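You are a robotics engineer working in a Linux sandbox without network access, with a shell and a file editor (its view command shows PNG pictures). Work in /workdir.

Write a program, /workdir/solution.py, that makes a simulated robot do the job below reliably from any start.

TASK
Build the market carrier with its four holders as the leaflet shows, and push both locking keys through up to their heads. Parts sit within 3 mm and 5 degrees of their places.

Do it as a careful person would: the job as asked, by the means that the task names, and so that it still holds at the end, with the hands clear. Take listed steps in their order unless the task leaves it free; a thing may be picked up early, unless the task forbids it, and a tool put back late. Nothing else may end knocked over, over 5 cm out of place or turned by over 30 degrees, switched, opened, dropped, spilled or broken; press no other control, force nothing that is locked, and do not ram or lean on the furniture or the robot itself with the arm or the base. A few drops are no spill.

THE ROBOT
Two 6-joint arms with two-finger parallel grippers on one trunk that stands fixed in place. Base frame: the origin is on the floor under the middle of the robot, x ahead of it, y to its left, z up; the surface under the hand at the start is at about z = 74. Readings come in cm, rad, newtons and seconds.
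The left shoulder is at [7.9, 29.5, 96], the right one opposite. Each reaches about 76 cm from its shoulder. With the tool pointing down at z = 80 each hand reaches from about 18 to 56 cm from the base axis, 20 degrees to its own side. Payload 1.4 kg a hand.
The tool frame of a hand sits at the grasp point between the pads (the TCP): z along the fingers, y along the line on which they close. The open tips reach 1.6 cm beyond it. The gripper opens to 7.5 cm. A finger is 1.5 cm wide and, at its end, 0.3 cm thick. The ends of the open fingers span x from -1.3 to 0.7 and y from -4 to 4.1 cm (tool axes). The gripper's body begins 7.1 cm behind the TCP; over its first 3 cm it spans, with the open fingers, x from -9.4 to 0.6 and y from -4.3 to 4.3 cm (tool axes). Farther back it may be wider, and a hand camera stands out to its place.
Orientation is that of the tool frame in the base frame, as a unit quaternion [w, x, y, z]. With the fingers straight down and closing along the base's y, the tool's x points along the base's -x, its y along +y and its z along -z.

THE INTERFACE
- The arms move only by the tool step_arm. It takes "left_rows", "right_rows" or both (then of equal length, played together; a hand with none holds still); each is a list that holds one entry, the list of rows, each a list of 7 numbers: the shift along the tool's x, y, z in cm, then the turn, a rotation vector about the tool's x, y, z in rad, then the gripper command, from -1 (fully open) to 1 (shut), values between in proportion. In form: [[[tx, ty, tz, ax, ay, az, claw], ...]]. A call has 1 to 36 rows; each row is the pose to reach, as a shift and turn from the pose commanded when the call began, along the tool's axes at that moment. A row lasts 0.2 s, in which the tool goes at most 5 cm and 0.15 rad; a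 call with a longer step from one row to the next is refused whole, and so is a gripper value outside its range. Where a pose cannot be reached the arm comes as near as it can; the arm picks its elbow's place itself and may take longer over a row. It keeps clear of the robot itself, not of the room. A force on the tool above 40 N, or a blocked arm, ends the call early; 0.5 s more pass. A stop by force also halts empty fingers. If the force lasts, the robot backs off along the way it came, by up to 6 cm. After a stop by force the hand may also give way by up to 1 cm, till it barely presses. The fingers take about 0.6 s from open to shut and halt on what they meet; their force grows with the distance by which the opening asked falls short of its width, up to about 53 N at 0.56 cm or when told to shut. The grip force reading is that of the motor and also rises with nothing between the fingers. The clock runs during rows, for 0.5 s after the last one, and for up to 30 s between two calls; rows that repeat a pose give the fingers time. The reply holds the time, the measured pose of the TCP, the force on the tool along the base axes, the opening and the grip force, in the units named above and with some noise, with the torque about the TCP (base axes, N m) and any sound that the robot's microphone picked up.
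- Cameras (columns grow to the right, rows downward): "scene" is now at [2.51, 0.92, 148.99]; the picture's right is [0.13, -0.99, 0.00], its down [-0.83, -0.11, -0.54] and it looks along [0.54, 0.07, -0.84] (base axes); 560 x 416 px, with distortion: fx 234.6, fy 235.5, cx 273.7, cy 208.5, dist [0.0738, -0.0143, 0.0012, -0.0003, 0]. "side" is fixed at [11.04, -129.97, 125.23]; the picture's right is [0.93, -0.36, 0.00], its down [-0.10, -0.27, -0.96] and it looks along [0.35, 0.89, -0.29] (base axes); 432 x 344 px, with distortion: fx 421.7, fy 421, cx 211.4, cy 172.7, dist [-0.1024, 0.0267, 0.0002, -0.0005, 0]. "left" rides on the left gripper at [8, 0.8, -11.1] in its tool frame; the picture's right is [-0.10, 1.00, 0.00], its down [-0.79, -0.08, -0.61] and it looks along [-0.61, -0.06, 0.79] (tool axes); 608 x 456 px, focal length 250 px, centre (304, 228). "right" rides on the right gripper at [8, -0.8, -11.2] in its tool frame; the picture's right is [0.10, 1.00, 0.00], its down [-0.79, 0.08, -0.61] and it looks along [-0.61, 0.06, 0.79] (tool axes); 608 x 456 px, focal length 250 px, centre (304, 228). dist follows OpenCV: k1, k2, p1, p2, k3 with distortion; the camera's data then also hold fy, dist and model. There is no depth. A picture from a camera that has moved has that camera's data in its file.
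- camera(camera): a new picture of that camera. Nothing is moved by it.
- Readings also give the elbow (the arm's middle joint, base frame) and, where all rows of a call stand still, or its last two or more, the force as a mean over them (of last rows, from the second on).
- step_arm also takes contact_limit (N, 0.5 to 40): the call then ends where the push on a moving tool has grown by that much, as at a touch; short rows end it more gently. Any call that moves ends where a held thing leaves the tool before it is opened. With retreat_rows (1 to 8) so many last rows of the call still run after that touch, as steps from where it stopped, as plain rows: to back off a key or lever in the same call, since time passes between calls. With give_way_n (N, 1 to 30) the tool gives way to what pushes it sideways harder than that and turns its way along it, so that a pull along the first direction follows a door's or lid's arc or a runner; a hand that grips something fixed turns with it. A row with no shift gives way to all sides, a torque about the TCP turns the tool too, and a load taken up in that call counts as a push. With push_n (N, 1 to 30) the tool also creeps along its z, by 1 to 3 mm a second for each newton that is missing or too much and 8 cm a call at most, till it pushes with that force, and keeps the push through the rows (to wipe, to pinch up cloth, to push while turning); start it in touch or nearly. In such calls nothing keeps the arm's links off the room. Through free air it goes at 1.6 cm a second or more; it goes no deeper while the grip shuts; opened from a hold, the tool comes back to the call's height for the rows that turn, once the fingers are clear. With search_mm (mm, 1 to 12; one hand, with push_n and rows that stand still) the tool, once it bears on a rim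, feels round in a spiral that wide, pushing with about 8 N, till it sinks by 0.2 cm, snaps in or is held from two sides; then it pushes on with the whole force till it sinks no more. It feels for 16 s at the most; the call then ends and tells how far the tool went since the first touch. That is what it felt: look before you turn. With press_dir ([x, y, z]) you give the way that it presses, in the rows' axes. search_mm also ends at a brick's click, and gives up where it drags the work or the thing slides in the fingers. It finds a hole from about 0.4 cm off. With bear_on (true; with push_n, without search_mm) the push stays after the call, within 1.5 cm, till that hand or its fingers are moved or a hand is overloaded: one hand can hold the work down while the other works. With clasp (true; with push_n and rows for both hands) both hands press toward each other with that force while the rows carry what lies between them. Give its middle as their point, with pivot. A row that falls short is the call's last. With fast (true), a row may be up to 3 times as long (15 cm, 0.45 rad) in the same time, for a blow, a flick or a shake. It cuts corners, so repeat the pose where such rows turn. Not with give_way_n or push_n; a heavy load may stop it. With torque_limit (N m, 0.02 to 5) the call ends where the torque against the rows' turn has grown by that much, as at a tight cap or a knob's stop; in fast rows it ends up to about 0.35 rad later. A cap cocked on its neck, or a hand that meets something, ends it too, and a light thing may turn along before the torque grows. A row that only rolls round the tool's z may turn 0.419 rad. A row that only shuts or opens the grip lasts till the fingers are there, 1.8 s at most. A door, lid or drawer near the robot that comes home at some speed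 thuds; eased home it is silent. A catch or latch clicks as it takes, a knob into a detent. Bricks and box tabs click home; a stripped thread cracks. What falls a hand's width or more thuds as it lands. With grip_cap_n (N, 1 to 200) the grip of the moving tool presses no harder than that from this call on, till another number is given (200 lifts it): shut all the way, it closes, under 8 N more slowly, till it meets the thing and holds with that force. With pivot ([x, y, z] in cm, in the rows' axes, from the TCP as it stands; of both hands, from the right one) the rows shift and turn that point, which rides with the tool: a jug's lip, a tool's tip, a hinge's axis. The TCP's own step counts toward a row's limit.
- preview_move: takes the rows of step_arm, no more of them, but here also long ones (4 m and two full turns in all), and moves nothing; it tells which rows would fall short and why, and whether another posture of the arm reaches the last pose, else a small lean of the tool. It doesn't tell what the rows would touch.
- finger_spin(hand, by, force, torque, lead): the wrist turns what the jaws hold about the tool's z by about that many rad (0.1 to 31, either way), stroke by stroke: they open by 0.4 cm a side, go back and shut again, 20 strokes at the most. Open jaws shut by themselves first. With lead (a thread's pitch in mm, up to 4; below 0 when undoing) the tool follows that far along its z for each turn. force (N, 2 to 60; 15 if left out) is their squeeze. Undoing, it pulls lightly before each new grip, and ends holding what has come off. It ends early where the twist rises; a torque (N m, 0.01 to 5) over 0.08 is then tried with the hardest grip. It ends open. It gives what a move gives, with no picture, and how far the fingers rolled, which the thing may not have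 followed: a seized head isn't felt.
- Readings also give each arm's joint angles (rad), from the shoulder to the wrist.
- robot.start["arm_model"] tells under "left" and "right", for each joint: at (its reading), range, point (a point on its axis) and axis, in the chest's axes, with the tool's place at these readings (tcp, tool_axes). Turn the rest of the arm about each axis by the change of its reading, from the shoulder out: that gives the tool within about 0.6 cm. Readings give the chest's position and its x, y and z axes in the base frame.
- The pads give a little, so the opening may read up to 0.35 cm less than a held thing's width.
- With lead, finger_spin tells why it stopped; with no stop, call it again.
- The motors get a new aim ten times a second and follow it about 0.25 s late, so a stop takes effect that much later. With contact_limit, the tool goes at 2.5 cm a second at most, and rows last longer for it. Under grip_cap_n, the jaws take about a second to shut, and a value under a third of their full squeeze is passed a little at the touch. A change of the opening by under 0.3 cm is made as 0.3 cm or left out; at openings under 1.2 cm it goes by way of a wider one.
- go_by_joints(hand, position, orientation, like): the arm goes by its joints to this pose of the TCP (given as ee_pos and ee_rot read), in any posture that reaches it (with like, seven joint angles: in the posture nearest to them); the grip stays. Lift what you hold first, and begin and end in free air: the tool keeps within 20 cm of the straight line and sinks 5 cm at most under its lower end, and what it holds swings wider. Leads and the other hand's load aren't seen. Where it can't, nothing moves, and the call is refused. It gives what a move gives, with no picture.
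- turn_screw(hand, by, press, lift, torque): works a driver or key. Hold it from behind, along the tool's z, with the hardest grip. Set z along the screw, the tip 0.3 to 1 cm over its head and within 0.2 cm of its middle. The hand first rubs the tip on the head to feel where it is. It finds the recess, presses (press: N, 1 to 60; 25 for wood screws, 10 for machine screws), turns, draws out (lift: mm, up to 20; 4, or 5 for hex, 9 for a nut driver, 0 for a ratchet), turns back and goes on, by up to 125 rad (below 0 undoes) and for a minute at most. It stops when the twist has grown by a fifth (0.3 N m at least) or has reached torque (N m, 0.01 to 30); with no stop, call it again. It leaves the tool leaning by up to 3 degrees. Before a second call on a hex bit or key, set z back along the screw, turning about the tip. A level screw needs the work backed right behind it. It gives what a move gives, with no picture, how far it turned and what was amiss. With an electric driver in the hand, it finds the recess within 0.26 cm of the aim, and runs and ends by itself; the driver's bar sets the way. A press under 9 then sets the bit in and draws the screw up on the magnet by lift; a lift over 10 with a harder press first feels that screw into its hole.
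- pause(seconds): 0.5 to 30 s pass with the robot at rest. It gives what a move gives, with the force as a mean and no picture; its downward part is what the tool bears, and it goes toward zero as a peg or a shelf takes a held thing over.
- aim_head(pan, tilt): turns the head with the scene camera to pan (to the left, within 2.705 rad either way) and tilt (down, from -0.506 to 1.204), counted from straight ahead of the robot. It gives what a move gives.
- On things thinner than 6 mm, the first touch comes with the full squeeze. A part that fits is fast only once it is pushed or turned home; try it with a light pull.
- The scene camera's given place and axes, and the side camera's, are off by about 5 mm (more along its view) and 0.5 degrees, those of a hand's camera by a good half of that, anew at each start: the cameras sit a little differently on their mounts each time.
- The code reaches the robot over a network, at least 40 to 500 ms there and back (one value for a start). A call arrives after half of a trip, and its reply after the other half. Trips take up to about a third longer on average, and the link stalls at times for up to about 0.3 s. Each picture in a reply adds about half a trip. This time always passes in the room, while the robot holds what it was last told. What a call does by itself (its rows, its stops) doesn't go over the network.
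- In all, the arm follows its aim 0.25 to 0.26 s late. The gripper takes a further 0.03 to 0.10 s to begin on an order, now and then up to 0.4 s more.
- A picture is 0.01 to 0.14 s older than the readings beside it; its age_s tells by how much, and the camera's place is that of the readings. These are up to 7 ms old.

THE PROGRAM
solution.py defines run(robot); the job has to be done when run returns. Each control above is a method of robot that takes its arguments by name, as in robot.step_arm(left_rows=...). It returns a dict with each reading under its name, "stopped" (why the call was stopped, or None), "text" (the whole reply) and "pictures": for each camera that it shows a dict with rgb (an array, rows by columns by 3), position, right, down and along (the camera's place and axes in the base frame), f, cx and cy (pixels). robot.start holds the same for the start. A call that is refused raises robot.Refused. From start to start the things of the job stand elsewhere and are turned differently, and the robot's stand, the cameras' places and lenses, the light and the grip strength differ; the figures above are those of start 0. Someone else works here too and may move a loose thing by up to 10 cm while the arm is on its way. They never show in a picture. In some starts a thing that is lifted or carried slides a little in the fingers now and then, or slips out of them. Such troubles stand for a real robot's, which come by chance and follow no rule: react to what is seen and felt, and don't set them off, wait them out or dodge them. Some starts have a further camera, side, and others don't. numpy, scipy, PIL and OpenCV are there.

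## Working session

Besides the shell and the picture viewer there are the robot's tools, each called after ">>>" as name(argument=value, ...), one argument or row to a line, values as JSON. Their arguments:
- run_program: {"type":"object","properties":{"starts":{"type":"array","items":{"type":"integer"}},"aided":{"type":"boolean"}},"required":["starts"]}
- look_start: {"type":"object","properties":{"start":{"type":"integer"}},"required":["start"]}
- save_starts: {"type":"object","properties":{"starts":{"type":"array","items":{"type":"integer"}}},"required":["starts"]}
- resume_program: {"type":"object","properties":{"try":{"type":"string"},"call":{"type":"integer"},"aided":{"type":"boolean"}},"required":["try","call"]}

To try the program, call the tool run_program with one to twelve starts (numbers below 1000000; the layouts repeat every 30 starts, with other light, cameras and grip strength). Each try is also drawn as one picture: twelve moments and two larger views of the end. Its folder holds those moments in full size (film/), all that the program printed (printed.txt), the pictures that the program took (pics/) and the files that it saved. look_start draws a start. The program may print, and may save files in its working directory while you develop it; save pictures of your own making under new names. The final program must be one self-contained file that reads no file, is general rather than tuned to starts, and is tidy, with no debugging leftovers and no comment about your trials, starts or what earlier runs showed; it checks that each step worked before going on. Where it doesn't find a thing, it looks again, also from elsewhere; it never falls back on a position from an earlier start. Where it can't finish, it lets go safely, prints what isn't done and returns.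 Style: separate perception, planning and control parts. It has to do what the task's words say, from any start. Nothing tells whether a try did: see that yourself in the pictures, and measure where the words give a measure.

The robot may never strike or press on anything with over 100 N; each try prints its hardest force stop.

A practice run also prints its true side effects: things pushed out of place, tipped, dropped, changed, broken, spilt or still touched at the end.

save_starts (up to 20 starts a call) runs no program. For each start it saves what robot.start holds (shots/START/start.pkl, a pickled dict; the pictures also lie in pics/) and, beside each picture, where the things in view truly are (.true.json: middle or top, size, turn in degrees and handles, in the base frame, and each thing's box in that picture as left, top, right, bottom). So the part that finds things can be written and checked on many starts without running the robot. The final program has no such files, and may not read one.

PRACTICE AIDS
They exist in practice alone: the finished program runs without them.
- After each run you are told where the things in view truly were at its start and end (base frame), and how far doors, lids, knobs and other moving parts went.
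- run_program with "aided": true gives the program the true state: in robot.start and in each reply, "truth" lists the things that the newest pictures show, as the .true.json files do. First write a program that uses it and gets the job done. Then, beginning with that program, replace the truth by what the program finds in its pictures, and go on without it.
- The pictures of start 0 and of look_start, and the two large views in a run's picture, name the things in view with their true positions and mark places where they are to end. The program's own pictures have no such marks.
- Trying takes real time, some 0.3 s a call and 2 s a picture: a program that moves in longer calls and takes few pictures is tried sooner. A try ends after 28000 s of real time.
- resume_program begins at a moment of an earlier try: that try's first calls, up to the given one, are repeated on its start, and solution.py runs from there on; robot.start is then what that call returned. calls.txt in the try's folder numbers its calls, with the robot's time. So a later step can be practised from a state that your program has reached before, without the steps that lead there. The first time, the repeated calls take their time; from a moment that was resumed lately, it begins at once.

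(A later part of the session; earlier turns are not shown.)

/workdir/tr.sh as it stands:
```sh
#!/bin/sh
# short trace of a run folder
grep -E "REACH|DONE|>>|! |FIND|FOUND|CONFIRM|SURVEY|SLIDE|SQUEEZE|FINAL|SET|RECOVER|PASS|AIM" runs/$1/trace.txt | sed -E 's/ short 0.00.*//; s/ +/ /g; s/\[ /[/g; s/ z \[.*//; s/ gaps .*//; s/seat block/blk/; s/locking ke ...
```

```bash
cd /workdir && ./tr.sh 049_start139 150 | sed -n '8,40p'; ./tr.sh 049_start142 150 | sed -n '6,50p'
```

```text
#135 blk [33.8 27.2 76.9] left c1.30 w4.4 [0. 0. 2.1] ok1
#175 blk [34.8 47.4 76.9] left c1.28 w5.3 [0. 0. 2.1] ok1
#209 blk [31.6 35.6 77.2] left c1.49 w4.4 [0. 0. 2.4] ok1
#247 long [40.5 -14.3 79.2] right c2.73 w0.8 [-9. 0. 3.7]
 AIM #271 right [54. -6. 84.] ok1
>> Mishap: a long stands askew
RECOVER #291
#294 long [54.5 3.7 79.1] left c1.96 w0.8 [-1.6 0. 3.7] ok1
#348 long [47.8 -18.4 79.3] right c0.74 w0.8 [-1.6 0. 3.7] ok1
#385 long [47.8 -22.6 79.3] right c0.68 w0.8 [-1.6 0. 3.7] ok1
#426 cross [47. -26.1 78.8] right c1.08 w0.7 [2.6 0. 3. ] ok1
#469 holder [45.1 37.4 87.6] left c0.60 w0.7 [4.2 -0.7 13.2]
 AIM #490 left [52. 2. 98.] ok1
#508 holder [58.6 32.8 87.6] left c0.53 w0.7 [4.2 -0.7 13.2] ok1
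#552 holder [44.9 42.9 87.6] left c0.53 w0.7 [-4.2 0. 13.2] ok1
#591 holder [61.6 44.1 87.6] left c0.53 w0.7 [4.2 0. 13.2] SET [50.5 34.8 74. ] up1
#622 holder [49.8 39.1 87.8] left c0.50 w0.7 [4.2 0. 13.2] ok1
#662 upright [62.9 -24.6 88.8] right c3.97 w4.6 [0.3 0. 15. ] SET [28.4 -3.5 74.7] up0
#692 upright [28.4 15.1 75.8] left c4.41 w4.6 [0.6 0. 17.8] ok1
#731 upright [67.2 -19.6 83.2] right c1.00 w4.6 [0. 0. 9.] ok1
#769 handle bar [37.9 -44.7 75.7] right c2.21 w3.4 [-2. 0. 1.4]
>> Mishap: the handle bar can't be seen in the fingers
RECOVER #786 SET [40.3 27. 74. ] up1
 AIM #792 right [36. 26. 82.]
>> Mishap: a pose is out of the right arm's reach
RECOVER #794 SET [28.5 25.9 74. ] up1
#811 handle bar [28.6 23.3 75.7] right c1.92 w3.4 [-2. 0. 1.4] ok1
#855 key [27.4 -6.9 76.6] left c1.35 w1.9 [-1. 0. 2.2] ok97.1]
SQUEEZE short 2.44
#893 key [45.9 15. 98. ] left c0.61 w3.4 [-0.3 0. 2.2] ok0.02
#914 key [37.3 37.2 76. ] left c3.39 w1.6 [-1.4 0. 1.4]
 AIM #934 left [43. 3. 105.] ok97.1]
SQUEEZE short 2.45
#131 blk [23.3 28.9 76.9] left c2.78 w4.4 [0. 0. 2.1] ok1
#185 blk [49.1 46.2 76.8] left c3.18 w4.4 [0. 0. 2.1] SET [45.6 47.9 74. ] up1
#216 blk [45.7 47.4 77.2] left c1.69 w4.4 [0. 0. 2.4] ok1
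#264 blk [38. 35.7 76.8] left c2.82 w4.4 [0. 0. 2.1] SET [26.1 22.1 74. ] up1
#293 blk [26.1 22.3 76.9] left c1.13 w4.4 [0. 0. 2.1] ok1
#333 long [48.6 -17.9 79.1] right c2.36 w0.8 [1.6 0. 3.7] ok1
>> Mishap: a long stands askew
RECOVER #374
#377 long [55.1 -8.6 79. ] right c3.17 w0.8 [-9. 0. 3.7]
>> Mishap: the long jams in the carrier floor
RECOVER #396
#398 long [55.1 -4.2 79.9] right c2.49 w0.8 [-5. 0. 3.7]
>> Mishap: the long jams in the carrier floor
RECOVER #415
#417 long [54.1 -0.7 80. ] right c3.68 w0.8 [-1.6 0. 3.7]
 ! 432 None {'right hand out of reach, approached as far as the arm can': "row 1 (row 1: the arm can't take that pose from this posture; short by 0.0 
>> Mishap: the right arm fell short
RECOVER #432
 AIM #434 right [35. -30. 115.]
#435 long [52.5 1.8 78.8] right c4.40 w0.8 [1.6 0. 3.7]
FIND #442 long [54.2 1.1 75. ]
 CONFIRM? long [53.2 1. 77.2] up [0.04 -0.4 0.92]
 CONFIRMED False
 AIM #456 left [54. 5. 96.]
 AIM #461 left [45. -9. 102.]
 CONFIRM? long [56.1 1.1 76.1] up [0. 1. 0.02]
 CONFIRMED True [55.8, 1.2, 76.2] 90.0 90 [75.8, 76.6]
 FOUND [58.5 1.1 76.2] up0.0
>> Mishap: the long was not where it had been
RECOVER #470
#472 long [55.9 -2.5 77.7] right c10.18 w4.8 [-3. -0.9 2.4] SET [29.5 27.8 74.4] up0
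#500 long [40. -22. 79.3] right c2.11 w0.8 [-7. 0. 3.7] ok1
#549 long [45.2 -26.3 79.3] right c0.71 w0.8 [-1.6 0. 3.7] ok1
SLIDE shove [4.2 -1.7 0. ]
#598 long [23. 26.1 75.9] right c1.13 w0.0 [-3.7 -1.1 5.7]
FIND #612 long [29.6 28.2 74.2]
 CONFIRM? long [30.8 28.2 74.4] up [0. 1. 0.]
 CONFIRMED True [30.6, 28.3, 74.4] 81.0 90 [74.0, 74.7]
 FOUND [33.1 27.8 74.4] up0.0
#631 long [29.7 21.6 75.8] left c3.95 w4.8 [7. 0.6 2.4]
 PASS [42.3 -6.6 97.9] w0.8 c5.9 [-1.6 0. 3.7] ok1
#687 cross [44.2 -30.4 78.6] right c1.01 w0.7 [2.6 0. 3. ] ok1
#730 holder [54.3 41.2 87.6] left c0.60 w0.7 [4.2 -0.7 13.2] ok1
#772 holder [39.3 28.9 87.8] left c0.60 w0.7 [4.2 0. 13.2] ok1
#810 holder [53.4 27.4 87.6] left c0.54 w0.7 [4.2 -0.7 13.2]
```

```bash
cd /workdir && sed -n '/REACH #247/,/REACH #348/p' runs/049_start139/trace.txt | cut -c1-180; echo; sed -n '/REACH #333/,/REACH #398/p' runs/049_start142/trace.txt | cut -c1-180; cat src/e1b_seats.py
```

```text
REACH #247 t516 long divider [ 40.5 -14.3  79.2] right c2.73 w0.8 [-9.   0.   3.7] z [ 0.5 -0.  -0.9]
    o94s 19/22 fl 117/138 #250
    o95r 79/87 fl 215/260 #252
    o96s 19/22 fl 118/139 !bar #253
    o97r 54/69 fl 221/284 #255
    o98s - fl 118/139 #256
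    at [-0.1 -0.4 0.9|-0.8 -0.5 0.3]
    o99r 26/32 fl 225/284 #266
    held [-1.8 -0.0 -0.5|0.2 -0.5 0.3] gap 0.66
  INSERT [ 0.  -9.4  1. ] z [ 0.   0.5 -0.9]
    o100r 25/33 fl 294/392 #268 [-22.0 -14.7 59.9|0.7 2.6 -13.1]  
    o101s 39/44 fl 116/138 #269 [-22.9 -14.3 58.1|0.7 3.6 -12.9]  
  AIM #271 right [54. -6. 84.]
    o102r 23/29 fl 274/361 #272 [-0.7 -0.0 47.7|-0.4 -0.3 0.1]  
    o103s 36/39 fl 111/138 #273 [-1.1 -0.1 47.3|-0.5 0.0 0.1]  
    o104r 23/29 fl 267/357 #275 [-0.9 -0.0 47.8|-0.5 -0.3 0.1]  
    o105l 116/151 fl 221/251 #276 [-2.1 -0.9 46.8|-1.3 0.6 -0.2]  
   try 1
    o106r 21/30 fl 183/252 #278 [3.8 -4.2 19.3|-12.2 -3.2 -0.7]  
    o107l 130/152 fl 190/214 #279 [3.7 -4.7 19.0|-12.7 -2.9 -0.8]  
    start #283 [3.8 -2.2 19.8|-12.6 -3.2 -0.3]  
    o108r 18/21 fl 177/238 #285 [-0.9 -0.8 0.2|0.4 0.1 -0.1]  
    o109l 96/102 fl 122/142 #286 [-0.6 -0.8 0.8|0.4 -0.2 -0.1]  
    worked True #286 [-0.6 -0.8 0.8|0.4 -0.2 -0.1]  F[-7. -3.  6.]
    o110r 31/38 fl 198/280 #290 [0.6 -0.0 0.1|-5.8 -0.1 -0.0]  
    o111l 108/116 fl 106/121 #291 [-0.5 -0.3 0.2|-6.1 -0.1 0.0]  
  DONE long divider tries 1 short 0.00 [54.5, 4.4, 77.4] 85.0 7 [75.0, 79.8]
>> Mishap: a long divider stands askew
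RECOVER #291
    o112s 25/27 fl 103/124 #294
REACH #294 t604 long divider [54.5  3.7 79.1] left c1.96 w0.8 [-1.6  0.   3.7] z [ 0.  -0.7 -0.7]
    o113s 25/27 fl 101/122 #295
    o114l 56/65 fl 217/241 #297
    o115s 25/27 fl 97/115 #298
    o116l 72/92 fl 171/209 #300
    o117s 17/21 fl 97/115 #301
    at [0.1 1.7 0.3|-0.5 -0.1 -0.1]
    o118l 40/61 fl 144/166 #311
    held [-0.3 -0.0 0.0|1.0 -0.3 -0.6] gap 0.66
  INSERT [ 0.  -9.4  1. ] z [-0.1 -0.7 -0.7]
    o119l 38/59 fl 142/161 #313 [-2.6 -2.6 43.9|-4.8 0.4 0.1]  
    o120s 27/31 fl 111/138 #314 [-2.6 -2.6 43.9|-4.8 0.4 0.1]  
    o121l 42/58 fl 154/178 #316 [-3.5 -0.0 46.9|0.0 -0.3 -0.3]  
    o122s 27/30 fl 110/137 #317 [-3.6 -0.0 47.0|-0.0 -0.3 -0.3]  
    o123l 45/57 fl 180/208 #319 [-3.3 -0.1 47.2|0.1 -0.4 -0.4]  
    o124r 93/108 fl 261/290 #320 [-3.0 -2.1 47.2|-2.8 -0.5 -0.4]  
   try 1
    o125l 41/60 fl 140/159 #322 [5.5 -7.1 22.9|-13.0 -3.3 -0.0]  
    o126r 89/99 fl 252/285 #323 [6.0 -7.1 22.9|-13.0 -3.5 -0.1]  
    o127l 48/62 fl 142/160 #328 [3.0 -0.8 18.0|-8.4 -2.8 -0.4]  
    o128r 87/101 fl 207/236 #329 [4.1 -2.5 18.7|-11.0 -3.1 -0.6]  
    o129l 51/60 fl 150/169 #335 [2.7 1.9 16.4|-8.2 -2.7 -1.0]  
    o130r 71/100 fl 191/220 #336 [4.1 1.8 16.3|-8.2 -3.0 -1.2]  
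    start #340 [3.2 -3.2 17.9|-12.1 -3.4 -0.5]  
    o131l 28/44 fl 90/105 #342 [-1.7 0.7 0.0|0.3 0.3 0.1]  
    o132r 58/68 fl 151/174 #343 [-1.1 0.6 0.0|0.2 0.2 0.0]  
    worked True #343 [-1.1 0.6 0.0|0.2 0.2 0.0]  F[-8.  1.  5.]
    o133l 72/86 fl 158/202 #347 [-0.0 0.3 -0.0|0.4 0.1 0.1]  
    o134r 98/125 fl 173/196 #348 [-0.5 0.2 -0.0|0.3 0.0 0.1]  
  DONE long divider tries 1 short 0.00 [54.8, 4.4, 77.4] 85.0 0 [75.0, 79.8]
REACH #348 t681 long divider [ 47.8 -18.4  79.3] right c0.74 w0.8 [-1.6  0.   3.7] z [ 0.5  0.  -0.9]

REACH #333 t609 long divider [ 48.6 -17.9  79.1] right c2.36 w0.8 [1.6 0.  3.7] z [ 0.7 -0.  -0.7]
    o124s 22/26 fl 124/149 #336
    o125r 55/64 fl 120/154 #338
    o126s 23/26 fl 124/149 #339
    o127r 65/86 fl 117/151 #341
    o128s - fl 125/150 #342
    at [-1.4 -0.6 0.1|0.1 -0.2 0.2]
    o129r 45/62 fl 133/155 #350
    held [-0.1 0.1 0.4|-0.7 -0.7 0.6] gap 0.68
  INSERT [ 0.  -9.4  1. ] z [-0.   0.7 -0.7]
    o130r 44/61 fl 172/211 #352 [-34.4 -3.9 53.8|1.0 4.9 -12.6]  
    o131s 26/29 fl 123/150 #353 [-34.9 -3.9 54.0|1.0 5.0 -12.6]  
    o132r 45/63 fl 146/203 #355 [-1.8 -2.3 45.6|-0.1 0.2 -0.4]  
    o133s 25/28 fl 124/151 #356 [-2.1 -2.3 45.7|-0.1 0.3 -0.4]  
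    o134r 44/63 fl 155/184 #358 [-2.2 -2.4 45.7|-0.0 0.3 -0.4]  
    o135l 74/104 fl 351/385 #359 [-2.3 -2.4 45.7|-0.1 0.5 -0.3]  
   try 1
    o136r 41/62 fl 95/111 #361 [2.2 -1.4 14.6|-11.2 -2.7 -0.9]  
    o137l 71/95 fl 276/314 #362 [2.1 -1.4 14.6|-11.2 -2.7 -0.9]  
    start #366 [3.9 -2.9 20.1|-12.3 -3.3 -0.1]  
    o138r 25/35 fl 81/103 #368 [2.6 0.8 -0.3|0.1 -0.9 -0.4]  
    o139l 49/55 fl 229/262 #369 [-0.1 0.3 0.1|-0.3 -0.4 0.1]  
    worked True #369 [-0.1 0.3 0.1|-0.3 -0.4 0.1]  F[-5. -4.  5.]
    o140r 48/74 fl 119/159 #373 [0.0 -0.4 0.0|-0.0 0.0 -0.4]  
    o141l 75/81 fl 250/286 #374 [-0.2 -0.5 -0.9|-8.5 -0.7 0.2]  
  DONE long divider tries 1 short 0.00 [55.1, 1.3, 77.4] 90.0 10 [75.0, 79.8]
>> Mishap: a long divider stands askew
RECOVER #374
    o142s 20/22 fl 107/129 #377
REACH #377 t687 long divider [55.1 -8.6 79. ] right c3.17 w0.8 [-9.   0.   3.7] z [ 0.1  0.5 -0.9]
    o143s 20/22 fl 106/129 #378
    o144r 36/46 fl 292/379 #380
    o145s 21/22 fl 104/125 #381
    o146r 60/71 fl 230/307 #383
    o147s 20/21 fl 100/121 #384
    at [-1.2 -1.1 -0.4|0.1 0.1 -0.3]
>> Mishap: the long divider jams in the carrier floor
RECOVER #396
    o148s 11/18 fl 107/131 #398
REACH #398 t721 long divider [55.1 -4.2 79.9] right c2.49 w0.8 [-5.   0.   3.7] z [ 0.1  0.7 -0.7]
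# ======================================================================================
# Planning: the leaflet's steps, and each part's way into its seat
# ======================================================================================

HOME_SLACK = 0.22
SQUEEZE_WIDTH = 3.35


@dataclasses.dataclass
class Stop:
    """A pose on a part's way into its seat, the force with which it bears there, and its point that does.

    Where a slack is given, the part is looked at and may be no farther short of the pose than that.
    """

    pose: np.ndarray
    force: tuple = (0, 0, 0)
    point: tuple = (0, 0, 0)
    slack: float = 0.0


def sampled(stops, step=0.2):
    """Poses, forces and points a row apart along the stops."""
    poses, forces, points = [], [], []
    for a, b in zip(stops, stops[1:]):
        distance, angle = separation(a.pose, b.pose)
        count = int(max(distance / step, 15 * angle / step, np.linalg.norm(np.subtract(b.force, a.force)) / 1.2)) + 1
        poses += list(blend(a.pose, b.pose, np.arange(1, count + 1) / count))
        forces += list(np.linspace(a.force, b.force, count + 1)[1:])
        points += list(np.linspace(a.point, b.point, count + 1)[1:])
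    return np.array(poses), np.array(forces), np.array(points)


class Seat:
    """A part's place in the floor's frame. Its ways in are given in the frame of that place.

    The part engages over the depth. From the approach it goes to the first stop of a way, where it is
    lined up by sight, and then along the way to its last pose. A turn counts there like a shift at the lever's end.
    A seat on other parts, its bearers, sways with them. Thing is the part in it, and short how far from home.
    """

    HOVER, inward, last = 0.4, -UP, EYE

    def __init__(self, shape, place, depth, approach, lever=3.0, bearers=()):
        self.shape, self.place, self.depth, self.lever, self.bearers = shape, place, depth, lever, bearers
        self.approach = shift(*approach)
        self.mouth = shift(*-self.inward * (depth + self.HOVER))
        self.thing, self.short, self.touch_ups = None, 0.0, 0

    def ways(self):
        return [[Stop(self.mouth), Stop(EYE), Stop(EYE, 4 * self.inward, slack=HOME_SLACK)]]


class Tenons(Seat):
    """The bar's seat. It goes down only once both tenons have entered."""

    def ways(self):
        return [[Stop(self.mouth), Stop(shift(z=self.depth - 1.1), self.inward, slack=0.6), Stop(EYE),
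                 Stop(EYE, 4 * self.inward, slack=0.45)]]


class Keyhole(Seat):
    """A key's seat. The uprights yield to a push, so this way only starts the key in its hole."""

    inward, last = X_AXIS, shift(-1.2, 0, 0.03)

    def ways(self):
        tip = (self.depth, 0, 0.4)
        return [[Stop(shift(z=0.12) @ self.mouth, point=tip), Stop(shift(-2.3, 0, 0.08), point=tip),
                 Stop(self.last, (2, 0, -0.5), tip, slack=1.48)]]


class Socket(Seat):
    """A close fit with sharp edges, for a peg of these half sizes.

    The peg dips one corner into the hole, slides till that corner meets the walls, and is set upright.
    Where the walls yield, it slides on by their give.
    """

    def __init__(self, shape, place, depth, approach, half, tilts, insets, pushes, corners=CORNERS, give=(0.1, 0.1), **others):
        super().__init__(shape, place, depth, approach, **others)
        self.half, self.tilts, self.insets = np.array(half), np.radians(tilts), np.array(insets)
        self.pushes, self.corners, self.give = np.array(pushes), np.array(corners), np.array(give)

    def way(self, signs):
        corner = np.r_[self.half * signs, 0]
        low = self.depth - ((2 * self.half - self.insets) * np.sin(self.tilts)).min() - 0.15

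        def stop(share, aside, height, push, down, slack=0.0):
            about_y, about_x = share * self.tilts * signs
            lean = shift(*corner + (*aside * signs, height)) @ turn(1, about_y) @ turn(0, -about_x) @ shift(*-corner)
            return Stop(lean, (*push * self.pushes * signs, -down), share * corner, slack)

        return [stop(1, -self.insets, self.depth + self.HOVER, 0, 0), stop(1, -self.insets, low, 0, 0),
                stop(1, -self.insets, low, 0, 2), stop(1, self.give, low - 0.1, 1, 2),
                stop(0.5, self.give, low / 2 - 0.1, 1, 2), stop(0, self.give, 0, 0.7, 3), stop(0, 0, 0, 0, 5, HOME_SLACK)]

    def ways(self):
        return [self.way(signs) for signs in self.corners]


BAR_LEVEL = 19.58
BAR_TOP = BAR_LEVEL + 1.6
CARRIER_BULK = [span(-10.5, 10.5, -9.1, 9.1, 0, 17.6), span(-14.3, 14.3, -2.3, 2.3, 0, 23.3), *FLOOR.boxes]

# Spreads by which the parts of the handle may have swayed after a touch.
SWAY = {UPRIGHT: np.array([0.01, 0.01, 0.01, 0.006, 0.027, 0.004]), BAR: np.array([0.55, 0.12, 0.03, 0.006, 0.003, 0.006]),
        KEY: np.array([0.55, 0.12, 0.03, 0.006, 0.006, 0.01]), CARD: np.array([0.55, 0.06, 0.03, 0.05, 0.003, 0.006])}


def leaflet_seats(far):
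    """The seats in the leaflet's order; far is the side of the floor's y that lies away from the robot."""
    quarters = [(i, j * far) for j in (1, -1) for i in (-1, 1)]
    ends = [EYE, HALF_TURN]
    blocks = [Socket(BLOCK, shift(i * SEAT_U, j * SEAT_V, 0.8), 1.0, (0, 0, 3), (1.5, 1.5), (6, 6), (0.4, 0.4), (2, 2))
              for i, j in quarters]
    dividers = [Socket(LONG, shift(0, k * far * GROOVE_V, 1.0), 0.8, (0, 0, 4.5), (10.6, 0.375), (3.5, 12), (0.4, 0.33),
                       (3, 1.5), lever=8) for k in (1, 0, -1)]
    cross = Seat(CROSS, turn(2, np.pi / 2, (0, 0, FLOOR_TOP)), 4.0, (0, 0, 6), lever=8)
    holders = [Seat(HOLDER, shift(i * SEAT_U, j * SEAT_V, FLOOR_TOP), 2.2, (i * 0.7, j * 0.7, 6)) for i, j in quarters]
    uprights = [Socket(UPRIGHT, end @ shift(MORTISE_U, 0, 0.58), 1.22, (1.8, 0, 3), (0.7, 1.5), (8, 5), (0.4, 0.4), (2, 2),
                       [(1, -1), (1, 1)]) for end in ends]
    bar = Tenons(BAR, shift(z=BAR_LEVEL), 3.7, (0, 0, 6), lever=10, bearers=uprights)
    keys = [Keyhole(KEY, end @ shift(MORTISE_U - 0.7, 0, BAR_TOP + 0.03), 2.85, (-4.5, 0, 2), bearers=[upright])
            for end, upright in zip(ends, uprights)]
    card = Socket(CARD, ends[int(far < 0)] @ shift(z=BAR_TOP - 1), 1.0, (0, 0, 3), (3.0, 0.1), (10, 20),
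                  (0.35, 0.17), (1.2, 1.2), give=(1.0, 0.8), bearers=[bar])
    return [*blocks, *dividers, cross, *holders, *uprights, bar, *keys, card]
```

```bash
cd /workdir && sed -n '/REACH #769/,/REACH #811/p' runs/049_start139/trace.txt | cut -c1-170; echo; grep -n -B14 -A6 "seat is out of reach" runs/049_start144/trace.txt | cut -c1-170; echo; grep -B12 -A8 "card was not" runs/049_start137/trace.txt | cut -c1-170
```

```text
REACH #769 t1445 handle bar [ 37.9 -44.7  75.7] right c2.21 w3.4 [-2.   0.   1.4] z [ 0.7  0.  -0.7]
    o321s 52/86 fl 55/62 #772
    o322r 68/109 fl 23/25 #774
    o323s 47/81 fl 56/62 #775
    o324r 45/98 fl - #777
    o325s 36/65 fl 55/62 #778
    at [-5.0 -2.0 1.4|0.6 -1.5 -0.7]
    o326r MISS fl - !bar #785
    o327r MISS fl - !bar #786
>> Mishap: the handle bar can't be seen in the fingers
RECOVER #786
  SET [40.3 27.  74. ] up1
    o328r 68/117 fl 33/40 #789
    o329s - fl - #790
  AIM #792 right [36. 26. 82.]
    o330r 66/91 fl 30/40 #793
    o331s 37/41 fl 16/19 #794
    lower [40.3 27.  74. ]
    held [-15.3 -1.2 25.6|-5.7 4.3 3.9] gap 3.35
>> Mishap: a pose is out of the right arm's reach
RECOVER #794
  SET [28.5 25.9 74. ] up1
    o332r 61/86 fl 37/47 #796
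    o333s 25/27 fl - #797
    o334r 63/88 fl 30/41 #799
    o335s 36/42 fl - #800
    lower [28.5 25.9 74. ]
    held [-13.5 -0.2 19.8|-2.0 1.8 1.7] gap 3.31
    o336r 77/101 fl 39/60 #809
    o337s 76/84 fl 56/62 #811
REACH #811 t1526 handle bar [28.6 23.3 75.7] right c1.92 w3.4 [-2.   0.   1.4] z [-0.   0.7 -0.7]

150-REACH #260 t469 long divider [ 45.8 -28.6  79.3] right c2.24 w0.8 [-9.   0.   3.7] z [ 0.5  0.  -0.9]
151-    o101s 18/22 fl 92/109 #263
152-    o102r 81/92 fl 182/200 #265
153-    o103s 18/22 fl 93/109 #266
154-    o104r 52/62 fl 150/163 #268
155-    o105s 12/16 fl 91/107 #269
156-    at [-0.3 0.7 -0.4|-0.1 0.4 0.1]
157-    o106r 27/32 fl 155/168 #279
158-    held [-0.5 -0.1 0.5|0.4 -1.2 0.3] gap 0.66
159-  INSERT [ 0.  -9.4  1. ] z [ 0.   0.5 -0.9]
160-    o107r 25/33 fl 171/200 #281 [-50.2 -101.1 154.8|-9.0 -8.7 -19.8]  
161-    o108s 30/42 fl 91/107 #282 [-49.9 -101.0 150.2|-8.8 -6.5 -19.5]  
162-    o109r 19/30 fl 198/239 #284 [-3.1 -0.8 45.6|0.0 0.0 -0.5]  
163-    o110s 28/33 fl 88/108 #285 [-3.4 -1.1 47.5|0.0 -0.8 -0.6]  
164:>> Mishap: the long divider's seat is out of reach
165-RECOVER #285
166-  SET [31.5 17.2 74. ] up1
167-    o111r 23/32 fl 197/211 #287
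168-    o112s 31/34 fl 37/46 #288
169-    o113r 23/31 fl 177/199 #290
170-    o114s 32/35 fl - #291

REACH #979 t1671 stall card [ 39.5 -28.8  79.6] right c2.64 w0.2 [-1.8  0.   3.9] z [ 0.   0.7 -0.7]
    o417s - fl 55/61 #981
  AIM #983 right [ 40. -32.  87.]
    o418r - fl 53/94 !hol* #984
    o419s - fl 55/61 #985
    o420r MISS fl 64/77 !car* !hol #987
    o421s - fl 55/61 #988
FIND #988 stall card [ 39.7 -29.9  75.4]
    o422s - fl 55/61 #989
  AIM #991 right [ 35. -30. 118.]
    o423l 31/36 fl 49/62 #993
  FOUND [ 39.6 -30.   75.4] up1.0
>> Mishap: the stall card was not where it had been
RECOVER #993
    o424s - fl 54/61 #995
REACH #995 t1702 stall card [ 39.4 -28.9  79.6] right c2.68 w0.2 [-1.8  0.   3.9] z [ 0.   0.7 -0.7]
    o425s - fl 54/61 #996
    o426r - fl 59/96 !hol* #998
    o427s - fl 55/61 #999
    o428r 24/46 fl 58/68 !hol #1001
    o429s - fl 55/61 #1002
```

```bash
cd /workdir && sed -n '/    def mishap/,$p' src/d1_scene.py; cat dev.py | head -120
```

```text
    def mishap(self, thing, hands):
        """The covariance for when the thing was shifted, or one of these hands stands off its model."""
        if thing.parent in SIDE:
            out = self.stir(thing, 10 * SLIP, self.pads(thing.parent))
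        elif thing.parent is None and thing.shape.is_resting(thing.local):
            out = self.stir(thing, lying(0.4, 0.3 / thing.shape.radius))
        else:
            spreads = 0.25 * wobble(np.maximum(-thing.shape.low, thing.shape.high))
            wedged = thing.shape in (BLOCK, HOLDER) and thing.seen >= 2
            out = self.stir(thing, spreads * (not wedged), self.pose(thing))
        for hand in hands:
            out[self.drift(hand), self.drift(hand)] += (3 * ArmModel.SPREAD[ArmModel.DRIFT]) ** 2
        return out

    def drift(self, hand):
        return np.arange(len(self.covariance))[self.SLOTS[hand]][ArmModel.DRIFT]

    def moved(self, postures):
        """The arms now stand so; their drift is forgotten as far as they have gone."""
        for hand, (q, _, _) in postures.items():
            before = self.postures[hand][0]
            kept = np.exp(-np.abs(q - before) / 0.1 - travel(q, before) / 40)
            drift = self.drift(hand)
            self.arms[hand].errors[ArmModel.DRIFT] *= kept
            self.covariance[drift] *= kept[:, None]
            self.covariance[:, drift] *= kept
            self.covariance[drift, drift] += (1 - kept ** 2) * ArmModel.SPREAD[ArmModel.DRIFT] ** 2
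        self.postures = dict(postures)

    def correct(self, change):
        for hand, arm in self.arms.items():
            arm.errors += change[self.SLOTS[hand]]
        self.head += change[self.SLOTS["scene"]]
        for thing in self.known():
            thing.local = thing.local @ from_vector(change[thing.slot])

    # ---- pictures

    def sight(self, picture, thing, screens, motion=EYE):
        others = [s for owner, group in screens.items() if owner is not thing for s in group]
        return Sight(picture, self.camera(picture), thing.shape, self.pose(thing, picture.postures) @ motion, others)

    def weigh(self, picture, thing, screens):
        """Let the few edges that tell which way up a thing is have their say, and turn it over if they speak against it."""
        overturn = thing.shape.overturn
        for sign, motion in ((1, EYE), (-1, overturn)):
            sight = self.sight(picture, thing, screens, motion)
            telling = cKDTree(apply(overturn, thing.shape.edges)).query(sight.points)[0] > 0.35
            if telling.any():
                _, offsets, clear = sight.measure(EYE, 1.5)
                thing.surety += sign * (clear * np.exp(-0.5 * offsets ** 2) - 0.3)[telling].sum()
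        if thing.surety < 0:
            thing.local, thing.surety = thing.local @ overturn, -thing.surety
            self.covariance[thing.slot] = adjoint(overturn) @ self.covariance[thing.slot]
            self.covariance[:, thing.slot] = self.covariance[:, thing.slot] @ adjoint(overturn).T

    def observe(self, picture, things=None):
        """Learn from a picture, and note in it the things that it showed and those that it should have."""
        screens = self.screens(picture)
        sights = {thing: self.sight(picture, thing, screens) for thing in things or self.known()}
        fits, misses = {}, []
        for thing in sorted(sights, key=lambda t: -len(sights[t])):
            sight = sights[thing]
            if len(sight) < 12:
                break
            unsure = [] if any(t.parent not in SIDE for t in fits) else list(SIDE.keys() & {picture.camera})
            fit = self.match(sight, thing, unsure)
            if fit and self.shifted(sight, fit) > 5:
                screens = self.screens(picture)
                sights = {t: self.sight(picture, t, screens) for t in sights}
                fit = self.match(sights[thing], thing, unsure) if len(sights[thing]) >= 12 else None
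            if fit:
                fits[thing] = fit
                thing.seen, thing.missed, thing.doubt = thing.seen + 1, 0, max(thing.doubt - (fit.hits >= 20), 0)
                if thing.surety < 30 and thing.parent not in SIDE:
                    self.weigh(picture, thing, screens)
            elif len(sight) >= 25 and not (thing.shape is CARD and sight.is_sliver()):
                misses.append(thing)
                bare = sight.bare(EYE)
                thing.missed += bare.sum() > 0.4 * len(bare) + 2
                thing.doubt = min(thing.doubt + 1, 5)
        picture.pose, picture.fits, picture.misses = self.camera(picture), fits, misses

    def review(self, pictures):
        """Learn everything anew from these pictures, starting from the present estimate."""
        now = self.postures
        self.covariance = np.diag(self.SPREAD ** 2)
        for thing in self.known():
            self.loosen(thing, IN_RACK if thing.parent else lying(0.3, 0.3 / thing.shape.radius))
        for picture in pictures:
            self.moved(picture.postures)
            self.observe(picture)
        self.moved(now)

    @staticmethod
    def shifted(sight, fit):
        """How many pixels the fit moved the edges."""
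        return np.linalg.norm(sight.traced(from_vector(fit.motion))[0] - sight.traced(EYE)[0], axis=1).mean()

    def match(self, sight, thing, unsure):
        """Fit one thing to a picture and, if it is there, update the estimate; a long step moves the mean only."""
        picture = sight.picture
        T = self.pose(thing, picture.postures)
        sight.relative = inverse(self.camera(picture)) @ T
        rows = adjoint(inverse(T)) @ (self.sensitivity(thing, picture.postures) - self.camera_sensitivity(picture))
        middle = adjoint(shift(*sight.points.mean(0)))
        blur = np.linalg.norm(apply(sight.relative, sight.points.mean(0))) / picture.focal[0]
        noise = middle * np.r_[[0.01 + 0.12 * blur] * 3, [0.0008 + 0.12 * blur / thing.shape.radius] * 3]
        expected = rows @ self.covariance @ rows.T + noise @ noise.T
        fit = Fit([sight], expected, self.rng)
        if fit.share < 0.65 and len(sight) >= 25:
            mishap = self.mishap(thing, unsure)
            wider = expected + rows @ mishap @ rows.T
            other = Fit([sight], wider, self.rng)
            if other.share > max(0.55, fit.share + 0.15) and other.stands():
                fit, expected = other, wider
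                self.covariance += mishap
        if fit.share < 0.42 + 2 / len(sight) or not fit.stands() or fit.surprise > 45:
            return None
        gain = self.covariance @ rows.T @ fit.prior
        self.correct(gain @ fit.motion)
        if self.shifted(sight, fit) <= 5:
            self.covariance -= gain @ (expected - np.linalg.inv(fit.prior + fit.information)) @ gain.T
            self.covariance = (self.covariance + self.covariance.T) / 2
        return fit
import pickle,time,traceback,os,base64,zlib
np.set_printoptions(suppress=True,linewidth=200,precision=2)
LOG=[]; NP=[0]; CUR={}
class Spy:
    def __init__(s,r): s.r=r; s.start=r.start; s.Refused=r.Refused; s.truth=r.start.get('truth'); s.t=0; s.n=0
    def __getattr__(s,k):
        def f(**kw):
            rep=getattr(s.r,k)(**kw); s.n+=1
            if rep.get('truth'): s.truth=rep['truth']
            s.t=rep.get('t',s.t)
            if k=='go_by_joints': say('  AIM #%d'%s.n,kw['hand'],np.round(kw['position'],0))
            if k in('step_arm','go_by_joints'):
                extra={a:b for a,b in rep.items() if not a.startswith(('left_','right_','chest','head')) and 'allow a turn' not in a and 'stops so far' not in a and a not in('t','text','pictures','truth','stopped')}
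                if extra or rep['stopped']: say('    !',s.n,rep['stopped'],extra)
            return rep
        return f
def say(*a):
    with open('trace.txt','a') as f: print(*a,file=f)
def overlay(sc,pic,name):
    s=2; im=cv2.resize(pic.rgb[:,:,::-1],None,fx=s,fy=s,interpolation=cv2.INTER_CUBIC); im=np.uint8(255*(im/255)**.75); scr=sc.screens(pic)
    for t in sc.known():
        si=sc.sight(pic,t,scr)
        for u in si.traced(EYE)[0]: cv2.circle(im,tuple(np.int32(((u+.5)*s-.5)*16)),14,(0,255,0) if t in pic.fits else (255,0,255),-1,cv2.LINE_AA,4)
    cv2.imwrite(name,im,[cv2.IMWRITE_JPEG_QUALITY,80])
def hook(cls,name,before=None,after=None):
    f=getattr(cls,name)
    def g(s,*a,**k):
        if before: before(s,*a,**k)
        r=f(s,*a,**k)
        if after: after(s,r,*a,**k)
        return r
    setattr(cls,name,g)
def fmt(T):
    v=to_vector(T); return '[%.1f %.1f %.1f|%.1f %.1f %.1f]'%(*v[:3]*10,*np.degrees(v[3:]))
def state(x,tag,force=False):
    if 'seat' not in CUR: return say('    %s #%d'%(tag,x.rig.robot.n))
    h,seat=CUR['hold'],CUR['seat']; arm=x.arms[h.hand]
    if not h.thing.known: return
    say('    %s #%d'%(tag,x.rig.robot.n),fmt(x.offset(h.thing,seat)),'sway%s'%((x.seat_pose(seat)-x.planned_pose(seat))[:3,3]@x.planned_pose(seat)[:3,:3]*10).round(1) if seat.bearers else '','F%s'%arm.force.round() if force else '')
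def a_look(x,pic,cam):
    if x.planner.unexplored: return
    NP[0]+=1
    if cam!='scene' or pic.misses: overlay(x.scene,pic,'o%03d.jpg'%NP[0])
    pass; th=x.scene.held('left') or x.scene.held('right') or (CUR['hold'].thing if 'hold' in CUR else None)
    g=lambda t:'%d/%d'%(pic.fits[t].hits,pic.fits[t].count) if t in pic.fits else 'MISS' if t in pic.misses else '-'
    state(x,'o%d%s %s fl %s'%(NP[0],cam[0],g(th) if th else '',g(x.floor))+''.join(' !'+t.name.split()[-1][:3]+'*'*int(t.missed) for t in pic.misses))
def b_reach(x,hold):
    CUR.pop('seat',None); CUR['hold']=hold; T=hold.tool(x.scene.pose(hold.thing))
    say('REACH #%d t%.0f'%(x.rig.robot.n,x.rig.robot.t),hold.thing.name,T[:3,3].round(1),hold.hand,'c%.2f w%.1f'%(hold.cost,hold.width),apply(hold.grasp,PAD_MIDDLE).round(1),'z',T[:3,2].round(1))
def a_reach(x,r,hold): say('    at',fmt(shift(*-PAD_MIDDLE)@inverse(hold.tool(x.scene.pose(hold.thing)))@x.arms[hold.hand].tool()@shift(*PAD_MIDDLE)))
def a_pick(x,r,hold,*a): say('    held',fmt(inverse(shift(*PAD_MIDDLE))@hold.thing.local@hold.grasp@shift(*PAD_MIDDLE)),'gap',x.arms[hold.hand].gap)
def b_insert(x,hold,seat): CUR.update(hold=hold,seat=seat,tries=0); say('  INSERT',seat.place[:3,3].round(1),'z',(x.seat_pose(seat)@hold.grasp)[:3,2].round(1))
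def truth_of(x,thing):
    m=apply(x.scene.pose(thing),thing.shape.middle); c=[t for t in x.rig.robot.truth or [] if np.linalg.norm(m-t['centre'])<2.5 and t['name'].split()[-1]==thing.name.split()[-1]]
    return (c[0]['centre'],c[0]['yaw'],c[0]['tilt'],c[0]['foot_top_z']) if c else ()
def a_insert(x,r,hold,seat): say('  DONE',hold.thing.name,'tries',CUR['tries'],'short %.2f'%seat.short,*truth_of(x,hold.thing)); CUR.pop('seat')
def b_go_in(x,*a): CUR['tries']+=1; say('   try',CUR['tries'])
def a_play(arm,r,*a,**k): LOG.append((arm.rig.robot.n,arm.hand,arm.command,arm.q,arm.way,arm.force,arm.gap,getattr(arm.rig.scene.held(arm.hand),'name',None)))
def snap(x):
    sc=x.scene; ix=lambda t:t if t is None or t in SIDE else sc.things.index(t)
    return dict(arms={h:dict({k:v for k,v in vars(a).items() if k not in('rig','friction')},fr=vars(a.friction)) for h,a in x.arms.items()},
        models={h:(m.nominal_seat,m.errors) for h,m in sc.arms.items()},head=sc.head,cov=sc.covariance,things=[(ix(t.parent),t.local) for t in sc.things],
        table=x.stock.table,leaflet=x.stock.leaflet,seats=[(ix(s.thing),s.short) for s in x.seats],n=x.rig.robot.n)
def save(x):
    if x.hold is None and x.seats and x.rig.robot.n!=CUR.get('saved'): CUR['saved']=x.rig.robot.n; pickle.dump(snap(x),open('s%04d.pkl'%x.rig.robot.n,'wb'))
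def restore(robot,d):
    spy=Spy(robot); spy.start=dict(robot.start,pictures={h:robot.camera(camera=h)['pictures'][h] for h in SIDE}); spy.n=d['n']+2
    if 'left_ee_pos' not in spy.start: spy.start.update({k:v for k,v in robot.pause(seconds=.5).items() if k!='pictures'}); spy.n+=1
    x=Builder(spy); sc=x.scene; th=lambda i:i if i is None or i in SIDE else sc.things[i]
    for h,a in x.arms.items():
        v=dict(d['arms'][h]); vars(a.friction).update(v.pop('fr')); vars(a).update(v); sc.arms[h].nominal_seat,sc.arms[h].errors=d['models'][h]
    sc.head,sc.covariance,sc.postures=d['head'],d['cov'],x.rig.postures()
    for t,(p,l) in zip(sc.things,d['things']): t.parent,t.local=th(p),l
    x.stock.table,x.stock.leaflet=d['table'],d['leaflet']; sc.furniture=[(LEAFLET,d['leaflet'],.3)]
    x.planner.room=surroundings(d['table'])+moved_boxes(d['leaflet'],LEAFLET.boxes); x.planner.unexplored=[]
    x.seats=leaflet_seats(np.sign(sc.pose(x.floor)[0,1]))
    for s,(t,short) in zip(x.seats,d['seats']): s.thing,s.short=th(t),short
    return x
hook(Explorer,'look',after=a_look); hook(Handler,'reach',b_reach,a_reach); hook(Handler,'pick',after=a_pick); hook(Fitter,'insert',b_insert,a_insert); hook(Fitter,'go_in',b_go_in)
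hook(Fitter,'work_in',lambda x,*a:state(x,'start'),lambda x,r,*a:state(x,'worked %s'%r,True)); hook(Arm,'play',after=a_play)
hook(Handler,'set_down',lambda x,h,s:say('  SET',s[:3,3].round(1),'up%.0f'%s[2,2])); hook(Handler,'slide_floor',lambda x,g:say('SLIDE',g[:3,3].round(1)))
hook(Fitter,'squeeze_home',lambda x,s:say('SQUEEZE short %.2f'%s.short),lambda x,r,s:say('  DONE squeeze short %.2f'%s.short,'gaps',[round(l[6],2) for l in LOG[-6:]],*truth_of(x,s.thing)))
hook(Explorer,'find_again',lambda x,*ts:[say('FIND #%d'%x.rig.robot.n,t.name,x.scene.pose(t)[:3,3].round(1)) for t in ts],lambda x,r,*ts:[say('  FOUND',x.scene.pose(t)[:3,3].round(1),'up%.1f'%x.scene.pose(t)[2,2]) for t in ts])
hook(Explorer,'confirm',lambda x,t:say('  CONFIRM?',t.name,apply(x.scene.pose(t),t.shape.middle).round(1),'up',x.scene.pose(t)[2,:3]),lambda x,r,t:say('  CONFIRMED',r,*(truth_of(x,t) if r else ())))
def a_survey(x,r):
    out=[]
    for t in x.rig.robot.start.get('truth') or []:
        d=min([np.linalg.norm(apply(x.scene.pose(k),k.shape.middle)-t['centre']) for k in x.scene.known() if k.name.split()[-1]==t['name'].split()[-1]]+[99])
        if d>.8: out.append('%s %.1f'%(t['name'],d))
    say('SURVEY #%d missing'%x.rig.robot.n,[t.name for t in x.stock.missing()],'off',out,'least seen',sorted((t.seen,t.name[-5:]) for t in x.scene.known())[:2])
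hook(Explorer,'survey',after=a_survey)
hook(Handler,'pass_on',lambda x,a,T,b:say('  PASS',apply(T,a.thing.shape.middle).round(1),'w%.1f c%.1f'%(b.width,b.cost),apply(b.grasp,PAD_MIDDLE).round(1)),lambda x,r,a,T,b:a_pick(x,r,b))
hook(Handler,'lower',lambda x,h,s:(say('    lower',s[:3,3].round(1)),a_pick(x,0,h)))
hook(Handler,'shove',lambda x,h,w:say('SLIDE shove',w.round(1)))
hook(Builder,'found_elsewhere',lambda x,t:say('FIND doubt #%d'%x.rig.robot.n,t.name),lambda x,r,t:say('  FOUND elsewhere',r))
hook(Builder,'recover',lambda x:(CUR.pop('seat',None),say('RECOVER #%d'%x.rig.robot.n)))
hook(Builder,'misplaced',after=lambda x,r:say('FINAL',[NAMES[s.shape] for s in r],*[NAMES[s.shape].split()[-1][:3]+fmt(inverse(x.planned_pose(s))@x.scene.pose(s.thing)) for s in x.seats[12:]]))
for m in ('fill','draw_in','finish'): hook(Builder,m,lambda x,*a:save(x))
_print=print
def print(*a,**k):
    _print(*a,**k)
    if not k: say('>>',*a)
_run=run
def run(robot):
    spy=Spy(robot)
    try: _run(spy)
    finally: pickle.dump(LOG,open('log.pkl','wb')); print('calls',spy.n,'t',spy.t)
```

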